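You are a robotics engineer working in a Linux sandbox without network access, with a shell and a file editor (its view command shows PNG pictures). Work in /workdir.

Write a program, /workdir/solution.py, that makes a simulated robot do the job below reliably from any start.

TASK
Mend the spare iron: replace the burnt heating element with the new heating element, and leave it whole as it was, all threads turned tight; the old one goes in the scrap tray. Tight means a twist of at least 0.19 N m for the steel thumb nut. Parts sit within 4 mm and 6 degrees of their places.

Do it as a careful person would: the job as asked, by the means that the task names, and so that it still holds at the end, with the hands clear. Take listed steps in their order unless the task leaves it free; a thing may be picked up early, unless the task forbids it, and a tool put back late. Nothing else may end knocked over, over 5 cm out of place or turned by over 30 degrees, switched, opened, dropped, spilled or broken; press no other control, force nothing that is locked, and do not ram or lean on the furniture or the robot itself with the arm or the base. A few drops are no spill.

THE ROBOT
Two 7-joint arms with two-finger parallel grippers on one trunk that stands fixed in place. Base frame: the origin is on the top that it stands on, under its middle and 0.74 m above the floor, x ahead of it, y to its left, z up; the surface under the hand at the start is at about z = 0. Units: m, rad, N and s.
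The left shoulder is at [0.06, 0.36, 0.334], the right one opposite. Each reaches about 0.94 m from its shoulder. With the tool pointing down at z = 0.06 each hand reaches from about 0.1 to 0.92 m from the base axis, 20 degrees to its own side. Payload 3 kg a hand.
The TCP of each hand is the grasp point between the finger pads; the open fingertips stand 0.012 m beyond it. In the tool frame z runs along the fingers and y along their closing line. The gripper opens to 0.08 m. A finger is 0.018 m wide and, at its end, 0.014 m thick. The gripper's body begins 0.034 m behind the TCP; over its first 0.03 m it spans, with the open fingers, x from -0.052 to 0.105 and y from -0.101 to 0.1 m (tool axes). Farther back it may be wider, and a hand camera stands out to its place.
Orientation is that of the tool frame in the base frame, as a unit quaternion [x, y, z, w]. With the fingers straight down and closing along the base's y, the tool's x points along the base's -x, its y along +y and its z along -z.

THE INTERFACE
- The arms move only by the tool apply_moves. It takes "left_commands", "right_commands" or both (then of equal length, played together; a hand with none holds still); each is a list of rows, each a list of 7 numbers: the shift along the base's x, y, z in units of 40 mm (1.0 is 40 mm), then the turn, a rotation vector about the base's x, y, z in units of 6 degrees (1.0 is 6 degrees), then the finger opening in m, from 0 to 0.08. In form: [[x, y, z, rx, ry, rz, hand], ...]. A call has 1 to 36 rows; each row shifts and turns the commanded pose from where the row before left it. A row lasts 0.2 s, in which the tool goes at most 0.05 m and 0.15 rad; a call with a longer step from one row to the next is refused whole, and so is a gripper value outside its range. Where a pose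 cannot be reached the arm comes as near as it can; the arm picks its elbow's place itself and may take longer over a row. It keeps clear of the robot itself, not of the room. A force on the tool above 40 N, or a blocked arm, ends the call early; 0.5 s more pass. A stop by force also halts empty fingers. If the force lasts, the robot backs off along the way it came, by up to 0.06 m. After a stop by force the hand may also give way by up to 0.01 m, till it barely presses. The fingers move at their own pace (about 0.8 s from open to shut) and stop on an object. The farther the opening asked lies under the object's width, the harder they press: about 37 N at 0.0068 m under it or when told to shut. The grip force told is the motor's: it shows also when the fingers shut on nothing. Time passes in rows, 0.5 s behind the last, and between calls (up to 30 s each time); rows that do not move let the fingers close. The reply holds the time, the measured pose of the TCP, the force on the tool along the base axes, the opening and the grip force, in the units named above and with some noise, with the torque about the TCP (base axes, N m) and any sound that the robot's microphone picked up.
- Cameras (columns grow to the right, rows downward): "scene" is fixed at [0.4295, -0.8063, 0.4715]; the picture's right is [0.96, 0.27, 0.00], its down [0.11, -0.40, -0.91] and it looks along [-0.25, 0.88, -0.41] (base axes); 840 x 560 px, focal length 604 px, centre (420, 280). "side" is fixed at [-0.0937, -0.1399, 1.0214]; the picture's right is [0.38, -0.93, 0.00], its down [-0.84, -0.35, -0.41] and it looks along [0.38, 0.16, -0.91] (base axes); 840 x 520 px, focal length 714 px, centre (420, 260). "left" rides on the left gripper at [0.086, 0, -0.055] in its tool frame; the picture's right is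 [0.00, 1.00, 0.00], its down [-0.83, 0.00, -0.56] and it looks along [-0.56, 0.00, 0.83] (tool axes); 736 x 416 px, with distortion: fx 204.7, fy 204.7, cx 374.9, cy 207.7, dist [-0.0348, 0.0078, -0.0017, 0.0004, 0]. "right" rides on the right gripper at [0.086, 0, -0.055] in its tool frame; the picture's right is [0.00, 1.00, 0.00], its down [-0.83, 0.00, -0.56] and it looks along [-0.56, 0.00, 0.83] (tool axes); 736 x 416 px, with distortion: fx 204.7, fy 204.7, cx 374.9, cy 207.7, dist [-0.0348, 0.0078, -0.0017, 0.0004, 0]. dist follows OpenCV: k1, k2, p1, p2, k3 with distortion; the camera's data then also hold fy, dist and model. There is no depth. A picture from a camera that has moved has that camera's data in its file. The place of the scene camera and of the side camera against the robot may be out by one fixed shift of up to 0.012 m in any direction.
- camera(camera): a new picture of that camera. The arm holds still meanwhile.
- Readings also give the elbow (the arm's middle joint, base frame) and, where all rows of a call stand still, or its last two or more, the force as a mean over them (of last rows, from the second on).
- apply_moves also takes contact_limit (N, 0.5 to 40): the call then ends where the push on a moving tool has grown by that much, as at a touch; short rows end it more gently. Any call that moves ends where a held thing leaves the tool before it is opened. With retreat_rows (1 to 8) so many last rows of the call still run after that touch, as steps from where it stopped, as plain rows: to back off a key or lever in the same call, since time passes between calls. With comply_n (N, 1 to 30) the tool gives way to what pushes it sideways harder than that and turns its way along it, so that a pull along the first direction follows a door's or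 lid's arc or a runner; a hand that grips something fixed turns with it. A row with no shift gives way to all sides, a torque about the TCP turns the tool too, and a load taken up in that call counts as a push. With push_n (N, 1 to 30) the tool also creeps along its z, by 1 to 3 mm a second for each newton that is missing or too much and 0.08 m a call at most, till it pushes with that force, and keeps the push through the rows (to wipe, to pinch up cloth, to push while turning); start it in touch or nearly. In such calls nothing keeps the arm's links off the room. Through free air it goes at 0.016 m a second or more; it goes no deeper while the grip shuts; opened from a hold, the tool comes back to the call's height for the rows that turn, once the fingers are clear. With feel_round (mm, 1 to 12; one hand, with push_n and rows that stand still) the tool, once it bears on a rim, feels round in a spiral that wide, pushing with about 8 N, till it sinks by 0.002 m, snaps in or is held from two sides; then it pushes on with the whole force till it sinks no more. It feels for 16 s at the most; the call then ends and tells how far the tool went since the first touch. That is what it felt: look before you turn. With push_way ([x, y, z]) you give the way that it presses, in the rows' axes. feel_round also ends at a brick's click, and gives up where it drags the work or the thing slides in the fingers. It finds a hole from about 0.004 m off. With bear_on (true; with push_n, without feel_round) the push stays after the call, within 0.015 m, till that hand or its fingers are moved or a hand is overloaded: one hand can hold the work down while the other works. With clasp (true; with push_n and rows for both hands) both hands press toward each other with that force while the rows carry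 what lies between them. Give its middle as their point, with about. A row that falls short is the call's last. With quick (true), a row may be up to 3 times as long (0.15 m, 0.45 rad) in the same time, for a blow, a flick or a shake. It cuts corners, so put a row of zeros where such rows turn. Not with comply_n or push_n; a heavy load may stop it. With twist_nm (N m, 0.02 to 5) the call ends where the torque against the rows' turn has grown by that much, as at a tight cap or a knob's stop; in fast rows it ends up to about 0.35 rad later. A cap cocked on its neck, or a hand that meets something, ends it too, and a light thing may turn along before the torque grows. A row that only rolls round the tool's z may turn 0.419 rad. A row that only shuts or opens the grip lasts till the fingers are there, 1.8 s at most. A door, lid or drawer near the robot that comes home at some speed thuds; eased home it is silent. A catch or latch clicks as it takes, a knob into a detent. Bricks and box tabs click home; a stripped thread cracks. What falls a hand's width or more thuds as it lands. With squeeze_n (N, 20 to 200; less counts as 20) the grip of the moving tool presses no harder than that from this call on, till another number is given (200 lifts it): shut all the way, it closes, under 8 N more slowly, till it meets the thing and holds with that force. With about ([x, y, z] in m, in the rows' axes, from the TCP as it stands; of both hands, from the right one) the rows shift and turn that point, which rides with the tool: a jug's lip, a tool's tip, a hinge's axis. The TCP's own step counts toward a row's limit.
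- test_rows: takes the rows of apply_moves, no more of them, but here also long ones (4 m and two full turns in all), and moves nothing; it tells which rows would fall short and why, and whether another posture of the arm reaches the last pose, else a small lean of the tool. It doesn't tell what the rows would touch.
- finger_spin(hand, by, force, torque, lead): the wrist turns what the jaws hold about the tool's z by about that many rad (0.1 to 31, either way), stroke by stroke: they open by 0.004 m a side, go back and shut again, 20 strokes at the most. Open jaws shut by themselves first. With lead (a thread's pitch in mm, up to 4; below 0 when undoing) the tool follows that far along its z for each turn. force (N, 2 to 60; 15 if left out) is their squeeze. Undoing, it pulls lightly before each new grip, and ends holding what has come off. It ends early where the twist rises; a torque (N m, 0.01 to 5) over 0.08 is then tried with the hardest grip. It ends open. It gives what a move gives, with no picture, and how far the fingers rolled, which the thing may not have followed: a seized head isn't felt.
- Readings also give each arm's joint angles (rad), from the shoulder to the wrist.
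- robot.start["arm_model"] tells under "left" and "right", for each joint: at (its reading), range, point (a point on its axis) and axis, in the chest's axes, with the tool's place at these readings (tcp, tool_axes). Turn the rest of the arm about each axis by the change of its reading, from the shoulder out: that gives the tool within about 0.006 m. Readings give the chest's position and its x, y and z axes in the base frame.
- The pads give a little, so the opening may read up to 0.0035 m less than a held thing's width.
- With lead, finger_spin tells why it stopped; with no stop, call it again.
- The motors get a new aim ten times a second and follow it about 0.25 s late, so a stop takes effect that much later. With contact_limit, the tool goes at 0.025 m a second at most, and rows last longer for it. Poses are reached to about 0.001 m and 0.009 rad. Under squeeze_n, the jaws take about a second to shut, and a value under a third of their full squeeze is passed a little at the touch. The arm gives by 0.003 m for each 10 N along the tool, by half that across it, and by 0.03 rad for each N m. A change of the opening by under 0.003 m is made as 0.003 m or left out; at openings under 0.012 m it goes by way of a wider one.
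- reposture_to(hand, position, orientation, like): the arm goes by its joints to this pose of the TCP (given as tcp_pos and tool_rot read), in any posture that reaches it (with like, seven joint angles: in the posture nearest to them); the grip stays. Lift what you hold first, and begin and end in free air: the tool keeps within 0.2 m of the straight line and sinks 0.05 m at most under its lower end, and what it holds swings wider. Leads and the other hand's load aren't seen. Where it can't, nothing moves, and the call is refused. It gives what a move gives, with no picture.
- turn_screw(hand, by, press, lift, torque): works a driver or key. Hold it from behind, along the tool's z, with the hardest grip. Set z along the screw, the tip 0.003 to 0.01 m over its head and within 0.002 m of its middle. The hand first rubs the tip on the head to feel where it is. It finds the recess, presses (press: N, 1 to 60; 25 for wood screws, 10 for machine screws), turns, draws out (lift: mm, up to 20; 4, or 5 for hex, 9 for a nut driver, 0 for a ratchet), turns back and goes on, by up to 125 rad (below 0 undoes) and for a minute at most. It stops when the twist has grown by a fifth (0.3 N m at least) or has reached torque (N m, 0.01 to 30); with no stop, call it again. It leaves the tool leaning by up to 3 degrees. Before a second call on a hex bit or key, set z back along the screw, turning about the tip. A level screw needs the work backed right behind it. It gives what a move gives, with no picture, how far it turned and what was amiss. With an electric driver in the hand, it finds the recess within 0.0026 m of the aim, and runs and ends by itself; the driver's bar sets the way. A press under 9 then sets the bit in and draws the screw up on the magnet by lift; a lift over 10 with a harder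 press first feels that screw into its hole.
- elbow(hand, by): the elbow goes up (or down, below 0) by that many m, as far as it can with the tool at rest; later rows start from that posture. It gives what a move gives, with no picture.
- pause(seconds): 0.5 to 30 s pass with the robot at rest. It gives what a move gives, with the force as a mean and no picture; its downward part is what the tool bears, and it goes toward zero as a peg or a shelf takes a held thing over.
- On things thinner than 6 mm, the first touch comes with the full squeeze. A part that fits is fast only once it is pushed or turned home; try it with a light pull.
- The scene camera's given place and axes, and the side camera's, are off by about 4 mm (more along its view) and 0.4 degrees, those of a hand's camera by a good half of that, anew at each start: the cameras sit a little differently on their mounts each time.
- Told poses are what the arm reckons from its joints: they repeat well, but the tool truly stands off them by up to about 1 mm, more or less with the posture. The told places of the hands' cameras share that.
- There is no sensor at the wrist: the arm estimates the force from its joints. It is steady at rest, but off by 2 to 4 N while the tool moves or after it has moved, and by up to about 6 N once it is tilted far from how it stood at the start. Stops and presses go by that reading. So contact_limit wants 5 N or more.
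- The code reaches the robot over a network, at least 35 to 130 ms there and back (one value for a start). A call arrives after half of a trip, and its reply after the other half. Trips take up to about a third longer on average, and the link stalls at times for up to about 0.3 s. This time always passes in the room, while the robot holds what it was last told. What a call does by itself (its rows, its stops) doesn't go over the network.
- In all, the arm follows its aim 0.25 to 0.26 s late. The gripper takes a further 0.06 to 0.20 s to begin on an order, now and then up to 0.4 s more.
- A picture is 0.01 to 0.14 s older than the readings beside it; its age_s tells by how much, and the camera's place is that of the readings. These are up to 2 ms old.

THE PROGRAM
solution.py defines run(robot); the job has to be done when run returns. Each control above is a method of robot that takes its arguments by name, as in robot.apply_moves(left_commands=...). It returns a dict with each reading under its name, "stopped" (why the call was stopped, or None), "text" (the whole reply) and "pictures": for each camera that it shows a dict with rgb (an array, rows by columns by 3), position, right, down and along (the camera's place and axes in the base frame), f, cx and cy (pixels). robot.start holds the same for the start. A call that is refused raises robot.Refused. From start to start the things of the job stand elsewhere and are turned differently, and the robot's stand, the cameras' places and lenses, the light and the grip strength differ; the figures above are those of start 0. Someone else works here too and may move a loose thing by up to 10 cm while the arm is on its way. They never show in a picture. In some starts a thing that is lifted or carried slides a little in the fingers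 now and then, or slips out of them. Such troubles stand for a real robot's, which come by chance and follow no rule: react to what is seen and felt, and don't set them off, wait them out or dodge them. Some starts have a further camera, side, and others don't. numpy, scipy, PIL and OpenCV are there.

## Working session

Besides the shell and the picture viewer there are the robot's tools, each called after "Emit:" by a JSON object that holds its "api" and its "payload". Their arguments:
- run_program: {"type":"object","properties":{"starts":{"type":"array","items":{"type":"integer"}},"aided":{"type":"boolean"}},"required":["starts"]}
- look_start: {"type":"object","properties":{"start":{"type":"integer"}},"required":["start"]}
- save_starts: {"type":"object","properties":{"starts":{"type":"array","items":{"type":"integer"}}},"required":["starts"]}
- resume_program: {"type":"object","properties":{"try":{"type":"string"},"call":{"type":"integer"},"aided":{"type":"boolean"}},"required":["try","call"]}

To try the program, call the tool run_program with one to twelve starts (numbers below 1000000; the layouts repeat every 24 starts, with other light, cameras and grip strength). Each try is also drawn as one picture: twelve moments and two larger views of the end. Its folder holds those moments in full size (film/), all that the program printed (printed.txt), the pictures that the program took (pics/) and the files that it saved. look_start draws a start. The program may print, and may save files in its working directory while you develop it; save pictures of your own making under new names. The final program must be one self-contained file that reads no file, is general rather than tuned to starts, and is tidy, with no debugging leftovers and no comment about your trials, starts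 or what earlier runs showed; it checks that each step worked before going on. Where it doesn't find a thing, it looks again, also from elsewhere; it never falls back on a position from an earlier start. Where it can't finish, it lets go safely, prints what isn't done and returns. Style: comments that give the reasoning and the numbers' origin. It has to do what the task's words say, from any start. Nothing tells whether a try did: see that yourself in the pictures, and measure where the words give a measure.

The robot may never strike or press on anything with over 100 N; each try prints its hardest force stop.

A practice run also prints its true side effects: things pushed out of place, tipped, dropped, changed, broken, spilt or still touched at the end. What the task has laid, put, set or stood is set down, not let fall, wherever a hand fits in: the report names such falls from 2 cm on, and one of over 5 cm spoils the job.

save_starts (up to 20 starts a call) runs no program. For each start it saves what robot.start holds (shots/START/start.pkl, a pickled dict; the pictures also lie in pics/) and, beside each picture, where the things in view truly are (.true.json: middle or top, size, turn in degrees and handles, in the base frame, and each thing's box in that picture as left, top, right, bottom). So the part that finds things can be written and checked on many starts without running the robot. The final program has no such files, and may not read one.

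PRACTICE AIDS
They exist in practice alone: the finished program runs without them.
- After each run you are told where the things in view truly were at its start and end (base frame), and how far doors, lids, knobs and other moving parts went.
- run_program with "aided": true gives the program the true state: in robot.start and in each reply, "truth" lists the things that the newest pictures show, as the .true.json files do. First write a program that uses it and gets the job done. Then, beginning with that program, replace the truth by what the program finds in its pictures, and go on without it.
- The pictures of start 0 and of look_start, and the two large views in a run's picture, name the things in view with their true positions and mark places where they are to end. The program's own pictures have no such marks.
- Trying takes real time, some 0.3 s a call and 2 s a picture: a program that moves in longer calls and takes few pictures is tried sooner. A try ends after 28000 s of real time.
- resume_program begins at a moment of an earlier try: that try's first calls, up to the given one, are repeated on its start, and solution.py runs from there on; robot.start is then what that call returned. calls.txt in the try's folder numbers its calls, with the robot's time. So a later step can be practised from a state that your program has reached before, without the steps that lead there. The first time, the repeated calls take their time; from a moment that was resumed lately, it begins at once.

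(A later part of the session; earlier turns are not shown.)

```bash
cd /workdir; ls dev runs; cat dev/geo.py dev/kin.py dev/xlib.py
```

```text
dev:
a.jpg
a.png
b.jpg
e1.py
e10.py
e11.py
e2.py
e3.py
e4.py
e5.py
e6.py
e7.py
e8.py
e9.py
geo.py
kin.py
m_scene0.jpg
m_scene1.jpg
m_side0.jpg
m_side1.jpg
map.py
mk.sh
mont.py
ortho.py
shelf.py
sum.py
v.py
xlib.py

runs:
003_start0
004_start0
005_start0
006_start0
007_start0
008_start0
009_start0
010_start0
011_start0
012_start0
013_start0
014_start0
015_start0
016_start0
import pickle,cv2,numpy as np,json,glob
def proj(c,P):
    d=np.asarray(P,float)-c['position'];z=d@c['along'];x=d@c['right']/z;y=d@c['down']/z
    if 'dist' in c:
        k1,k2,p1,p2,k3=c['dist'];r2=x*x+y*y;f=1+k1*r2+k2*r2**2+k3*r2**3
        x,y=x*f+2*p1*x*y+p2*(r2+2*x*x),y*f+p1*(r2+2*y*y)+2*p2*x*y
    return np.stack([c['cx']+c['f']*x,c['cy']+c.get('fy',c['f'])*y],-1)
def ray(c,u,v):
    K=np.array([[c['f'],0,c['cx']],[0,c.get('fy',c['f']),c['cy']],[0,0,1]])
    x,y=cv2.undistortPointsIter(np.array([[[u,v]]],float),K,np.array(c.get('dist',np.zeros(5))),None,None,(3,50,1e-9)).ravel()
    d=c['along']+x*c['right']+y*c['down'];return d/np.linalg.norm(d)
def onz(c,u,v,z):
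    d=ray(c,u,v);return c['position']+d*(z-c['position'][2])/d[2]
def tri(obs):
    A=np.zeros((3,3));b=np.zeros(3)
    for c,u,v in obs:
        d=ray(c,u,v);M=np.eye(3)-np.outer(d,d);A+=M;b+=M@c['position']
    return np.linalg.solve(A,b)
def start(i): return pickle.load(open(f'/workdir/shots/{i}/start.pkl','rb'))
def things(i): return {t['name']:t for f in glob.glob(f'/workdir/shots/{i}/pics/*.true.json') for t in json.load(open(f))['things']}
def shot(run,tag):
    d=sorted(glob.glob(f'/workdir/runs/{run}*'))[0]
    r=pickle.load(open(f'{d}/shot_{tag}.pkl','rb'));c=list(r['pictures'].values())[0];c['rep']=r;return c
import numpy as np
from scipy.spatial.transform import Rotation as Rot
class Kin:
    def __init__(s,m,chest=(0,0,0.334)):
        s.at=np.array(m['at']);s.rng=np.array(m['range']);s.pt=np.array(m['point'])+chest;s.ax=np.array(m['axis']);s.ax/=np.linalg.norm(s.ax,axis=1)[:,None]
        s.tcp=np.array(m['tcp'])+chest;s.R=np.array(m['tool_axes']).T
    def fk(s,q):
        R=np.eye(3);t=np.zeros(3);P=[];A=[]
        for i in range(7):
            P.append(R@s.pt[i]+t);A.append(R@s.ax[i])
            r=Rot.from_rotvec(s.ax[i]*(q[i]-s.at[i])).as_matrix()
            t=t+R@(s.pt[i]-r@s.pt[i]);R=R@r
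        return R@s.tcp+t,R@s.R,np.array(P),np.array(A)
import numpy as np, pickle, json
from scipy.spatial.transform import Rotation as Rot
DOWN=Rot.from_quat([0,1,0,0])
Rz=lambda a:Rot.from_euler('z',a,degrees=True)
Ry=lambda a:Rot.from_euler('y',a,degrees=True)
Rx=lambda a:Rot.from_euler('x',a,degrees=True)
import numpy as np
from scipy.spatial.transform import Rotation as Rot
MODEL={'left': {'at': [0.47962, -0.41172, 0.15411, 2.38621, 0.0665, 1.16379, 0.59411], 'range': [[-2.86234, 2.86234], [-1.72788, 1.72788], [-2.86234, 2.86234], [0.10472, 3.03687], [-2.86234, 2.86234], [-0.57596, 3.12414], [-3.64774, 2.07694]], 'point': [[0.06, 0.36, 0.0], [0.06, 0.36, 0.0], [-0.0522, 0.4183, 0.2896], [0.0083, 0.3726, 0.3223], [0.3243, 0.1523, 0.2457], [0.3243, 0.1523, 0.2457], [0.3972, 0.1031, 0.1387]], 'axis': [[0.0, 0.0, -1.0], [0.4614, 0.8872, 0.0], [0.355, -0.1846, -0.9165], [0.5807, 0.8118, 0.0614], [-0.7607, 0.5142, 0.3962], [0.5602, 0.8284, 0.0004], [0.0001, -0.0005, 1.0]], 'slides': [False, False, False, False, False, False, False], 'tcp': [0.3972, 0.1032, 0.0387], 'tool_axes': [[-1.0, 0.0005, 0.0001], [0.0005, 1.0, 0.0005], [-0.0001, 0.0005, -1.0]]}, 'right': {'at': [0.15184, -0.57666, 0.13317, 2.48238, 0.07697, 1.23308, 0.23789], 'range': [[-2.86234, 2.86234], [-1.72788, 1.72788], [-2.86234, 2.86234], [0.10472, 3.03687], [-2.86234, 2.86234], [-0.57596, 3.12414], [-3.64774, 2.07694]], 'point': [[0.06, -0.36, 0.0], [0.06, -0.36, 0.0], [-0.1103, -0.3861, 0.2649], [-0.0442, -0.3649, 0.3095], [0.3329, -0.2668, 0.2598], [0.3329, -0.2668, 0.2598], [0.4183, -0.2461, 0.1528]], 'axis': [[0.0, 0.0, 1.0], [-0.1512, 0.9885, 0.0], [-0.539, -0.0825, 0.8383], [-0.2599, 0.9629, -0.0724], [0.9168, 0.2225, -0.3316], [-0.2358, 0.9718, 0.0001], [-0.0003, 0.0001, -1.0]], 'slides': [False, False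, False, False, False, False, False], 'tcp': [0.4183, -0.2461, 0.0528], 'tool_axes': [[-1.0, -0.0002, 0.0003], [-0.0002, 1.0, 0.0001], [-0.0003, 0.0001, -1.0]]}}
class Kin:
    def __init__(s,m,chest=(0,0,0.334)):
        s.at=np.array(m['at']);s.rng=np.array(m['range']);s.pt=np.array(m['point'])+chest;s.ax=np.array(m['axis']);s.ax/=np.linalg.norm(s.ax,axis=1)[:,None]
        s.tcp=np.array(m['tcp'])+chest;s.R=np.array(m['tool_axes']).T
    def fk(s,q):
        R=np.eye(3);t=np.zeros(3);P=[];A=[]
        for i in range(7):
            P.append(R@s.pt[i]+t);A.append(R@s.ax[i])
            r=Rot.from_rotvec(s.ax[i]*(q[i]-s.at[i])).as_matrix()
            t=t+R@(s.pt[i]-r@s.pt[i]);R=R@r
        return R@s.tcp+t,R@s.R,np.array(P),np.array(A)

def shelf(k,q,ox):
    p,Rm,P,A=k.fk(q);w=P[4];a=A[4];f=w+a*0.384*np.sign(a@(P[3]-w));pts=f+(w-f)*np.linspace(0,1,40)[:,None]
    c=min(np.hypot(np.maximum(0,ox+cx-pts[:,0]),np.maximum(0,cz-pts[:,2])).min() for cx,cz in[(-.012,.714),(.008,.694)])
    u=w-P[0];u/=np.linalg.norm(u);up=np.array([0,0,1.])-u*u[2];up/=np.linalg.norm(up);e=P[3]-P[0]
    return round(c*1000),round(np.degrees(np.arctan2(e@np.cross(u,up),e@up)))
class X:
    q=False
    def __init__(s,robot):
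        s.r=robot; s.st=dict(robot.start); s.w={h:(0.08 if s.st[h+'_finger_force']<3 else 0.0) for h in('left','right')}
        for h in s.w:
            if s.st[h+'_finger_force']<3: s.w[h]=min(0.08,s.st[h+'_gripper_width'])
        s.c={}; s.quiet=False; s.n=0; s.ox=0.235; s.k={h:Kin(MODEL[h]) for h in MODEL}
    def p(s,h): return np.array(s.st[h+'_tcp_pos'])
    def R(s,h): return Rot.from_quat(s.st[h+'_tool_rot'])
    def rep(s,h,r,tag):
        s.st.update(r)
        std=('hardest','stops so','t:','left_','right_','chest','left joints','right joints','truth','taken')
        ex=[l for l in r['text'].split('\n') if not l.startswith(std)]
        e=(s.R(h)*DOWN.inv()).as_euler('xyz',degrees=True)
        if not s.quiet or r['stopped'] or ex or tag!='go': print(f"{tag} t={r['t']} {h[0]} p={r[h+'_tcp_pos']} e={np.round(e,1).tolist()} F={r[h+'_contact_force']} w={r[h+'_gripper_width']} g={r[h+'_finger_force']} {r[h+'_joint angles'] if s.q else ''} sh={shelf(s.k[h],r[h+'_joint angles'],s.ox)}",(r['stopped'] or '')[:30],' | '.join(l for l in ex if not (r['stopped'] and r['stopped'] in l))[:400])
        return r
    def go(s,h,p=None,R=None,w=None,d=None,step=0.035,hold=0,**k):
        p0,R0=s.c.get(h,(s.p(h),s.R(h)))
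        if w is not None: s.w[h]=w
        d=np.array(d,float) if d is not None else (np.array(p)-p0 if p is not None else np.zeros(3))
        rv=(R*R0.inv()).as_rotvec() if R is not None else np.zeros(3)
        n=int(max(np.linalg.norm(d)/step,np.linalg.norm(rv)/0.13))+1
        row=list(d/n/0.04)+list(np.degrees(rv)/n/6)+[s.w[h]]
        s.c[h]=(p0+d,R if R is not None else R0)
        rows=[row]*n+[[0]*6+[s.w[h]]]*hold
        while rows:
            r=s.r.apply_moves(**{h+'_commands':rows[:36]},**k); rows=rows[36:]
            s.rep(h,r,'go')
            if r['stopped'] and 'as much as was asked' not in r['stopped'] and not k: raise SystemExit('stopped')
            if r['stopped']:
                u=d/(np.linalg.norm(d)+1e-9); s.c[h]=(p0+u*(u@(s.p(h)-p0)),R0) if 'row\'s line' in r['stopped'] else (s.p(h),s.R(h)); break
        return r
    def shot(s,h,tag=''):
        r=s.r.camera(camera=h); s.st.update(r); s.n+=1
        keep={k:v for k,v in s.st.items() if k not in('text','arm_model')}
        pickle.dump(keep,open(f'shot_{tag or s.n}.pkl','wb'))
        return r
    def truth(s,*names):
        for t in s.st.get('truth',[]):
            if any(n in t['name'] for n in names): print('   T',t['name'],t.get('centre'),t.get('size'),t.get('yaw'),t.get('tilt'),t.get('foot_top_z'),{k:v for k,v in t.items() if k not in('name','centre','size','yaw','tilt','foot_top_z','box')})
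    def spin(s,h,**k):
        s.c.pop(h,None); return s.rep(h,s.r.finger_spin(hand=h,**k),'spin')
```

View /workdir/start0/pics/000_scene.png

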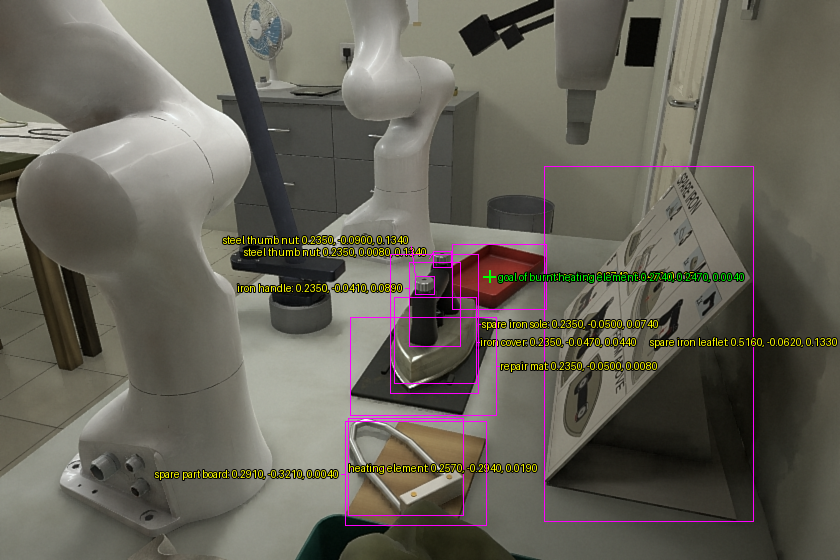

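View /workdir/start0/pics/000_side.png

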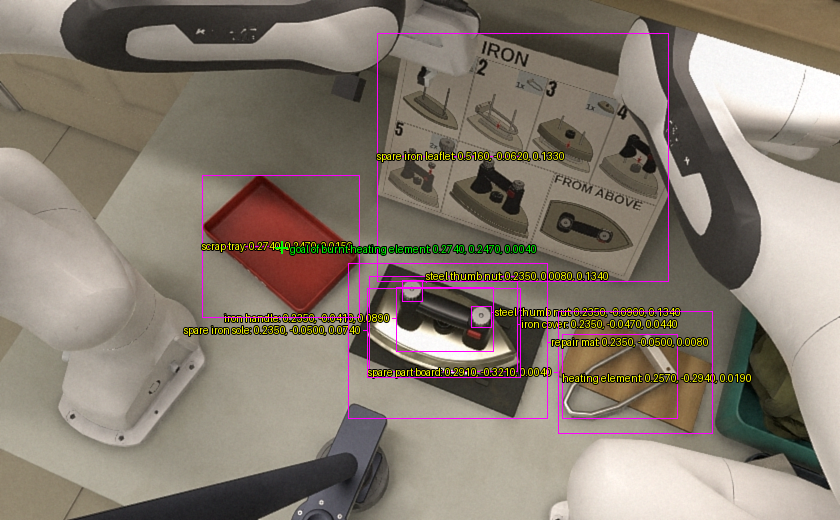

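```bash
cd /workdir; cat dev/sum.py dev/v.py; python3 dev/sum.py; head -50 runs/016_start0/printed.txt | cut -c1-260
```

```text
import json,glob,pickle,numpy as np
for i in range(28):
    th={}
    for f in sorted(glob.glob(f'shots/{i}/pics/*.true.json')):
        for t in json.load(open(f))['things']:
            th[t['name']]=t
    def g(n,z=False):
        t=th.get(n)
        if not t: return '-'
        c=t['centre']
        return f"{c[0]:.3f},{c[1]:.3f}"+(f",{c[2]:.3f}" if z else '')+f"@{t['yaw']:.0f}"+(f"t{t['tilt']}" if t['tilt'] else '')
    print(i,'cover',g('iron cover'),'| el',g('heating element',1),'| board',g('spare part board'),'| tray',g('scrap tray'),'| leaf',g('spare iron leaflet'))
#!/usr/bin/env python3
# v.py run tag[:x0,y0,x1,y1] ... [-s scale] [-c cols]  -> dev/a.jpg
import sys,pickle,cv2,numpy as np,glob
a=sys.argv[1:];sc=1;cols=2;crop=None
for f in('-s','-c','-b'):
    if f in a:
        i=a.index(f);v=a[i+1];del a[i:i+2]
        if f=='-s':sc=float(v)
        elif f=='-c':cols=int(v)
        else:crop=list(map(int,v.split(',')))
d=sorted(glob.glob(f'/workdir/runs/{a[0]}*'))[0];ims=[]
for t in a[1:]:
    cr=crop
    if ':' in t: t,c=t.split(':');cr=list(map(int,c.split(',')))
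    if t[0].isdigit() and len(t)==3: im=cv2.imread(glob.glob(f'{d}/pics/{t}_*.png')[0])
    else: im=list(pickle.load(open(f'{d}/shot_{t}.pkl','rb'))['pictures'].values())[0]['rgb'][:,:,::-1].copy()
    if cr: im=im[cr[1]:cr[3],cr[0]:cr[2]]
    im=cv2.resize(im,None,fx=sc,fy=sc,interpolation=cv2.INTER_CUBIC);cv2.putText(im,t,(3,14),0,0.5,(0,255,255));ims.append(im)
H=max(i.shape[0] for i in ims);W=max(i.shape[1] for i in ims)
ims=[np.pad(i,((0,H-i.shape[0]),(0,W-i.shape[1]),(0,0))) for i in ims]
while len(ims)%cols: ims.append(ims[0]*0)
cv2.imwrite('/workdir/dev/a.jpg',np.vstack([np.hstack(ims[r:r+cols]) for r in range(0,len(ims),cols)]),[1,92])
0 cover 0.235,-0.047@-90 | el 0.257,-0.294,0.019@140 | board 0.291,-0.321@-92 | tray 0.274,0.247@-108 | leaf 0.516,-0.062@-89
1 cover 0.235,-0.097@-90 | el 0.334,-0.340,0.019@-74 | board 0.302,-0.354@-87 | tray 0.246,0.166@-86 | leaf 0.527,-0.103@-90
2 cover 0.285,-0.047@-90 | el 0.346,-0.301,0.019@67 | board 0.322,-0.309@-98 | tray 0.343,0.261@-111 | leaf 0.585,-0.050@-90
3 cover 0.235,-0.097@-90 | el 0.251,-0.380,0.019@-107 | board 0.310,-0.357@-81 | tray 0.290,0.199@-89 | leaf 0.527,-0.061@-91
4 cover 0.235,-0.047@-90 | el 0.272,-0.273,0.019@-160 | board 0.304,-0.317@-89 | tray 0.263,0.222@-85 | leaf 0.512,0.009@-85
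5 cover 0.335,-0.097@-90 | el 0.352,-0.385,0.019@-88 | board 0.398,-0.357@-79 | tray 0.396,0.179@-84 | leaf 0.597,-0.071@-89
6 cover 0.335,-0.047@-90 | el 0.331,-0.306,0.016@-177t4 | board 0.425,-0.305@-94 | tray 0.381,0.261@-96 | leaf 0.605,-0.067@-90
7 cover 0.235,-0.147@-90 | el 0.226,-0.447,0.019@-175 | board 0.253,-0.412@-83 | tray 0.347,0.156@-91 | leaf 0.505,-0.214@-87
8 cover 0.235,-0.097@-90 | el 0.234,-0.344,0.019@-151 | board 0.297,-0.358@-79 | tray 0.268,0.196@-79 | leaf 0.500,-0.114@-90
9 cover 0.235,-0.097@-90 | el 0.309,-0.298,0.019@-176 | board 0.315,-0.360@-90 | tray 0.279,0.185@-89 | leaf 0.512,-0.187@-91
10 cover 0.235,-0.097@-90 | el 0.378,-0.287,0.016@-86t6 | board 0.315,-0.360@-90 | tray 0.316,0.186@-105 | leaf 0.535,-0.100@-90
11 cover 0.235,-0.097@-90 | el 0.281,-0.391,0.019@-164 | board 0.286,-0.354@-88 | tray 0.304,0.215@-89 | leaf 0.505,-0.101@-91
12 cover 0.235,-0.047@-90 | el 0.278,-0.325,0.019@-56 | board 0.303,-0.308@-97 | tray 0.325,0.269@-101 | leaf 0.502,-0.138@-87
13 cover 0.235,-0.047@-90 | el 0.246,-0.296,0.019@-99 | board 0.296,-0.311@-94 | tray 0.267,0.233@-105 | leaf 0.515,-0.050@-94
14 cover 0.285,-0.097@-90 | el 0.348,-0.326,0.023@-26t7 | board 0.376,-0.365@-91 | tray 0.332,0.210@-80 | leaf 0.562,-0.114@-89
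15 cover 0.285,-0.047@-90 | el 0.270,-0.302,0.019@165 | board 0.302,-0.312@-108 | tray 0.327,0.270@-92 | leaf 0.563,-0.096@-91
16 cover 0.335,-0.047@-90 | el 0.320,-0.266,0.019@-163 | board 0.411,-0.305@-84 | tray 0.401,0.241@-77 | leaf 0.616,-0.045@-94
17 cover 0.285,-0.047@-90 | el 0.337,-0.260,0.019@-164 | board 0.362,-0.309@-86 | tray 0.355,0.269@-88 | leaf 0.562,-0.026@-92
18 cover 0.335,0.003@-90 | el 0.382,-0.284,0.017@-180t4 | board 0.476,-0.260@-94 | tray 0.387,0.322@-95 | leaf 0.594,0.073@-90
19 cover 0.235,-0.047@-90 | el 0.335,-0.264,0.019@172 | board 0.317,-0.311@-87 | tray 0.274,0.255@-88 | leaf 0.535,-0.050@-90
20 cover 0.285,-0.097@-90 | el 0.274,-0.383,0.017@155t4 | board 0.365,-0.360@-90 | tray 0.368,0.173@-94 | leaf 0.573,-0.125@-87
21 cover 0.235,-0.047@-90 | el 0.238,-0.253,0.019@-178 | board 0.320,-0.300@-86 | tray 0.273,0.218@-82 | leaf 0.510,-0.067@-86
22 cover 0.285,-0.097@-90 | el 0.357,-0.408,0.019@156 | board 0.360,-0.365@-82 | tray 0.347,0.203@-84 | leaf 0.573,-0.166@-87
23 cover 0.285,-0.097@-90 | el 0.273,-0.323,0.019@-165 | board 0.327,-0.367@-97 | tray 0.342,0.197@-101 | leaf 0.558,-0.096@-93
24 cover 0.235,-0.047@-90 | el 0.257,-0.294,0.019@140 | board 0.291,-0.321@-92 | tray 0.274,0.247@-108 | leaf 0.516,-0.062@-89
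25 cover 0.235,-0.097@-90 | el 0.334,-0.340,0.019@-74 | board 0.302,-0.354@-87 | tray 0.246,0.166@-86 | leaf 0.527,-0.103@-90
26 cover 0.285,-0.047@-90 | el 0.346,-0.301,0.019@67 | board 0.322,-0.309@-98 | tray 0.343,0.261@-111 | leaf 0.585,-0.050@-90
27 cover 0.235,-0.097@-90 | el 0.251,-0.380,0.019@-107 | board 0.310,-0.357@-81 | tray 0.290,0.199@-89 | leaf 0.527,-0.061@-91
try 0 0 0 sank 0.0303 [ 0.0001  0.     -0.0303] [-1.1, -0.1, -0.7]
   T iron handle [0.235, -0.041, 0.154] [0.135, 0.055, 0.074] -90.0 0 [0.117, 0.191] {}
try 0.0015 0 0 sank 0.0315 [ 0.0014  0.     -0.0315] [-1.2, 1.3, -1.2]
   T iron handle [0.236, -0.041, 0.152] [0.135, 0.055, 0.074] -90.0 0 [0.116, 0.189] {}
go t=465.4 l p=[0.2376, -0.0405, 0.191] e=[-0.1, 0.2, -89.8] F=[-0.8, -1.1, 0.7] w=0.0301 g=37.4  sh=(122, 2) stopped in row 11 (left hand): 
try 0.003 0 0 sank 0.018 [ 0.0031  0.     -0.018 ] [-0.8, -1.1, 0.7]
go t=472.6 l p=[0.2353, -0.0407, 0.1138] e=[-0.1, 0.2, -89.8] F=[-0.2, -0.6, -0.2] w=0.0301 g=36.9  sh=(82, -2) stopped in row 4 (left hand):  the left tool went since the first touch: [-0.002, 0.0003, -0.0761]
  felt to [ 0.0008 -0.0002 -0.0952] ['the left tool went since the first touch: [-0.002, 0.0003, -0.0761]', 'stopped in row 4 (left hand): it sank and bears again, or is held from two sides; the commanded pose is now the measured one']
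   T iron handle [0.236, -0.041, 0.089] [0.135, 0.055, 0.074] -90.0 0 [0.052, 0.126] {}
go t=480.3 l p=[0.2319, -0.0407, 0.2026] e=[-0.1, 0.2, -89.8] F=[-0.9, -1.2, -0.8] w=0.0301 g=37.2  sh=(129, 3) stopped in row 6 (left hand):  
try -0.003 0 0 sank 0.0064 [-0.0026 -0.0002 -0.0064] [-0.9, -1.2, -0.8]
go t=488.7 l p=[0.2339, -0.0404, 0.1226] e=[1.1, 0.5, -89.8] F=[-0.6, -1.0, -0.3] w=0.0301 g=37.6  sh=(86, -2)  the left tool went since the first touch: [0.0015, 0.0009, -0.0789]
  felt to [-0.0006  0.0001 -0.0864] ['the left tool went since the first touch: [0.0015, 0.0009, -0.0789]']
   T iron handle [0.235, -0.041, 0.098] [0.135, 0.055, 0.074] -90.0 1 [0.06, 0.136] {}
try 0 0.002 0 sank 0.0297 [ 0.0004  0.0019 -0.0297] [0.9, -3.1, -1.2]
   T iron handle [0.235, -0.039, 0.154] [0.135, 0.055, 0.074] -90.0 0 [0.117, 0.192] {}
go t=502.8 l p=[0.2348, -0.0435, 0.2026] e=[0.2, 0.2, -89.9] F=[0.3, -1.7, 0.5] w=0.0301 g=37.0  sh=(128, 2) stopped in row 5 (left hand):  
try 0 -0.003 0 sank 0.0064 [ 0.0003 -0.003  -0.0064] [0.3, -1.7, 0.5]
go t=512.6 l p=[0.2346, -0.0409, 0.1224] e=[0.2, -1.0, -89.8] F=[0.0, -0.3, -0.6] w=0.0301 g=37.4  sh=(86, -2)  the left tool went since the first touch: [-0.0002, 0.003, -0.0797]
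  felt to [ 0.0001 -0.0004 -0.0866] ['the left tool went since the first touch: [-0.0002, 0.003, -0.0797]']
   T iron handle [0.235, -0.042, 0.098] [0.135, 0.055, 0.074] -90.0 1 [0.06, 0.135] {}
go t=521.0 l p=[0.2345, -0.0405, 0.1907] e=[-0.2, -0.1, -87.7] F=[-0.8, -0.1, -1.5] w=0.0301 g=36.5  sh=(124, 2) stopped in row 12 (left hand): 
try 0 0 2 sank 0.0183 [ 0.      0.     -0.0183] [-0.8, -0.1, -1.5]
go t=529.9 l p=[0.2349, -0.0405, 0.1135] e=[-0.1, -1.1, -90.2] F=[-1.0, -0.8, 0.1] w=0.0301 g=36.7  sh=(81, -3) stopped in row 4 (left hand):  the left tool went since the first touch: [0.0002, 0.0002, -0.0759]
  felt to [ 0.0004  0.     -0.0955] ['the left tool went since the first touch: [0.0002, 0.0002, -0.0759]', 'stopped in row 4 (left hand): it sank and bears again, or is held from two sides; the commanded pose is now the measured one']
   T iron handle [0.235, -0.041, 0.089] [0.135, 0.055, 0.074] -90.0 0 [0.052, 0.126] {}
go t=537.9 l p=[0.2339, -0.0408, 0.2013] e=[0.0, 0.2, -85.9] F=[0.3, -0.5, 0.5] w=0.0301 g=36.7  sh=(131, 3) stopped in row 7 (left hand):  
try 0 0 4 sank 0.0077 [-0.0006 -0.0003 -0.0077] [0.3, -0.5, 0.5]
go t=550.0 l p=[0.2356, -0.0411, 0.1208] e=[-0.0, -2.1, -89.1] F=[1.4, 0.5, -1.7] w=0.0301 g=36.8  sh=(84, -2)  the left tool went since the first touch: [0.0017, 0.0001, -0.0798]
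  felt to [ 0.0011 -0.0006 -0.0882] ['the left tool went since the first touch: [0.0017, 0.0001, -0.0798]']
   T iron handle [0.236, -0.042, 0.096] [0.135, 0.055, 0.074] -89.0 0 [0.059, 0.133] {}
go t=557.4 l p=[0.238, -0.0405, 0.1998] e=[-0.2, 0.3, -89.7] F=[-2.1, 0.9, -1.2] w=0.0301 g=37.8  sh=(128, 3) stopped in row 6 (left hand):  
try 0.0045 0 0 sank 0.0092 [ 0.0035  0.     -0.0092] [-2.1, 0.9, -1.2]
go t=566.4 l p=[0.2354, -0.0385, 0.1723] e=[0.4, -4.5, -88.5] F=[-1.2, 0.3, 0.4] w=0.0301 g=37.1  sh=(122, 2) stopped in row 4 (left hand):  the left tool went since the first touch: [-0.003, 0.0024, -0.0189]
  felt to [ 0.0009  0.002  -0.0367] ['the left tool went since the first touch: [-0.003, 0.0024, -0.0189]', 'stopped in row 4 (left hand): it sank and bears again, or is held from two sides; the commanded pose is now the measured one']
   T iron handle [0.236, -0.04, 0.148] [0.135, 0.055, 0.074] -88.0 3 [0.107, 0.189] {}
go t=572.6 l p=[0.2342, -0.0409, 0.1742] e=[0.1, 0.1, -89.6] F=[0.4, -1.3, -0.6] w=0.0301 g=36.9  sh=(117, 1) stopped in row 11 (left hand): 
go t=573.6 l p=[0.2342, -0.0409, 0.1743] e=[0.1, 0.1, -89.6] F=[0.0, -0.7, 0.8] w=0.045 g=0.1  sh=(117, 1)  
   T iron cover [0.236, -0.046, 0.044] [0.21, 0.109, 0.052] -90.0 0 [0.018, 0.07] {}
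   T iron handle [0.237, -0.041, 0.089] [0.135, 0.055, 0.074] -90.0 0 [0.052, 0.126] {}
   T spare iron sole [0.236, -0.05, 0.074] [0.222, 0.12, 0.133] -90.0 0 [0.008, 0.141] {}
```

```bash
cd /workdir; ls runs/*/shot_*.pkl | sed 's/runs\///; s/_start0\/shot_/ /; s/.pkl//' | awk '{a[$1]=a[$1]" "$2} END{for(k in a) print k, a[k]}' | sort; cat shots/0/pics/000_side.true.json | head -c 3000; ls runs/016_start0 runs/016_start0/film
```

```text
004  a b c d0 d1 d2
005  h0 h1 h2 h3 n0low n0park n0park2 n0up n0up2 n1park
006  c0 c1 c2 c3 hg hlow hpark hpark2 hup
007  u0 u1 u2
008  c r s
009  hlow hpark
010  c0 c1 c2 c3 c4 hpark2
011  g0 g1 g2 g3 g4 g5
012  e0 e1 e2 e3 e4 k0 k1 k2 kg klow kpark kup kup0
013  o0 o1 o2
014  og oup oup0 t
015  t
016  t
{"time_s": 0.0, "things": [{"name": "heating element", "centre": [0.257, -0.294, 0.019], "size": [0.166, 0.076, 0.026], "yaw": 140.0, "tilt": 0, "foot_top_z": [0.006, 0.032], "box": [562, 334, 677, 418]}, {"name": "iron cover", "centre": [0.235, -0.047, 0.044], "size": [0.21, 0.109, 0.052], "yaw": -90.0, "tilt": 0, "foot_top_z": [0.018, 0.07], "box": [369, 276, 517, 371]}, {"name": "iron handle", "centre": [0.235, -0.041, 0.089], "size": [0.135, 0.055, 0.074], "yaw": -90.0, "tilt": 0, "foot_top_z": [0.052, 0.126], "box": [396, 287, 493, 351]}, {"name": "steel thumb nut", "centre": [0.235, 0.008, 0.134], "size": [0.026, 0.025, 0.017], "yaw": -90.0, "tilt": 0, "foot_top_z": [0.126, 0.143], "box": [402, 280, 422, 301]}, {"name": "steel thumb nut", "centre": [0.235, -0.09, 0.134], "size": [0.026, 0.025, 0.017], "yaw": -90.0, "tilt": 0, "foot_top_z": [0.126, 0.143], "box": [471, 306, 491, 327]}, {"name": "scrap", "top": [0.274, 0.247, 0.004], "size": [0.214, 0.124], "yaw": -108.0}, {"name": "spare iron leaflet", "centre": [0.516, -0.062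, 0.133], "size": [0.42, 0.193, 0.265], "yaw": -89.0, "tilt": 0, "foot_top_z": [0.0, 0.265], "box": [377, 33, 668, 281]}, {"name": "spare part board", "centre": [0.291, -0.321, 0.004], "size": [0.2, 0.11, 0.008], "yaw": -92.0, "tilt": 0, "foot_top_z": [0.0, 0.008], "box": [558, 311, 712, 433]}, {"name": "scrap tray", "centre": [0.274, 0.247, 0.015], "size": [0.22, 0.13, 0.03], "yaw": -108.0, "tilt": 0, "foot_top_z": [0.0, 0.03], "box": [202, 175, 359, 317]}, {"name": "spare iron sole", "centre": [0.235, -0.05, 0.074], "size": [0.222, 0.12, 0.133], "yaw": -90.0, "tilt": 0, "foot_top_z": [0.008, 0.141], "box": [367, 288, 520, 377]}, {"name": "repair mat", "centre": [0.235, -0.05, 0.008], "size": [0.26, 0.155, 0.015], "yaw": -90.0, "tilt": 0, "foot_top_z": [0.0, 0.015], "box": [348, 263, 547, 418]}]}runs/016_start0:
calls.txt
film
film.png
pics
printed.txt
shot_t.pkl
solution.py

runs/016_start0/film:
00_447s.png
01_447s.png
02_473s.png
03_473s.png
04_498s.png
05_498s.png
06_530s.png
07_530s.png
08_566s.png
09_566s.png
10_574s.png
11_574s.png
```

```bash
cd /workdir; python3 dev/v.py 004 a b c d0 d1 d2 -c 2; cp dev/a.jpg dev/b.jpg; python3 dev/v.py 005 n0up n0up2 n0park2 h0 h1 h2 -c 2
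```

```text
(no output)
```

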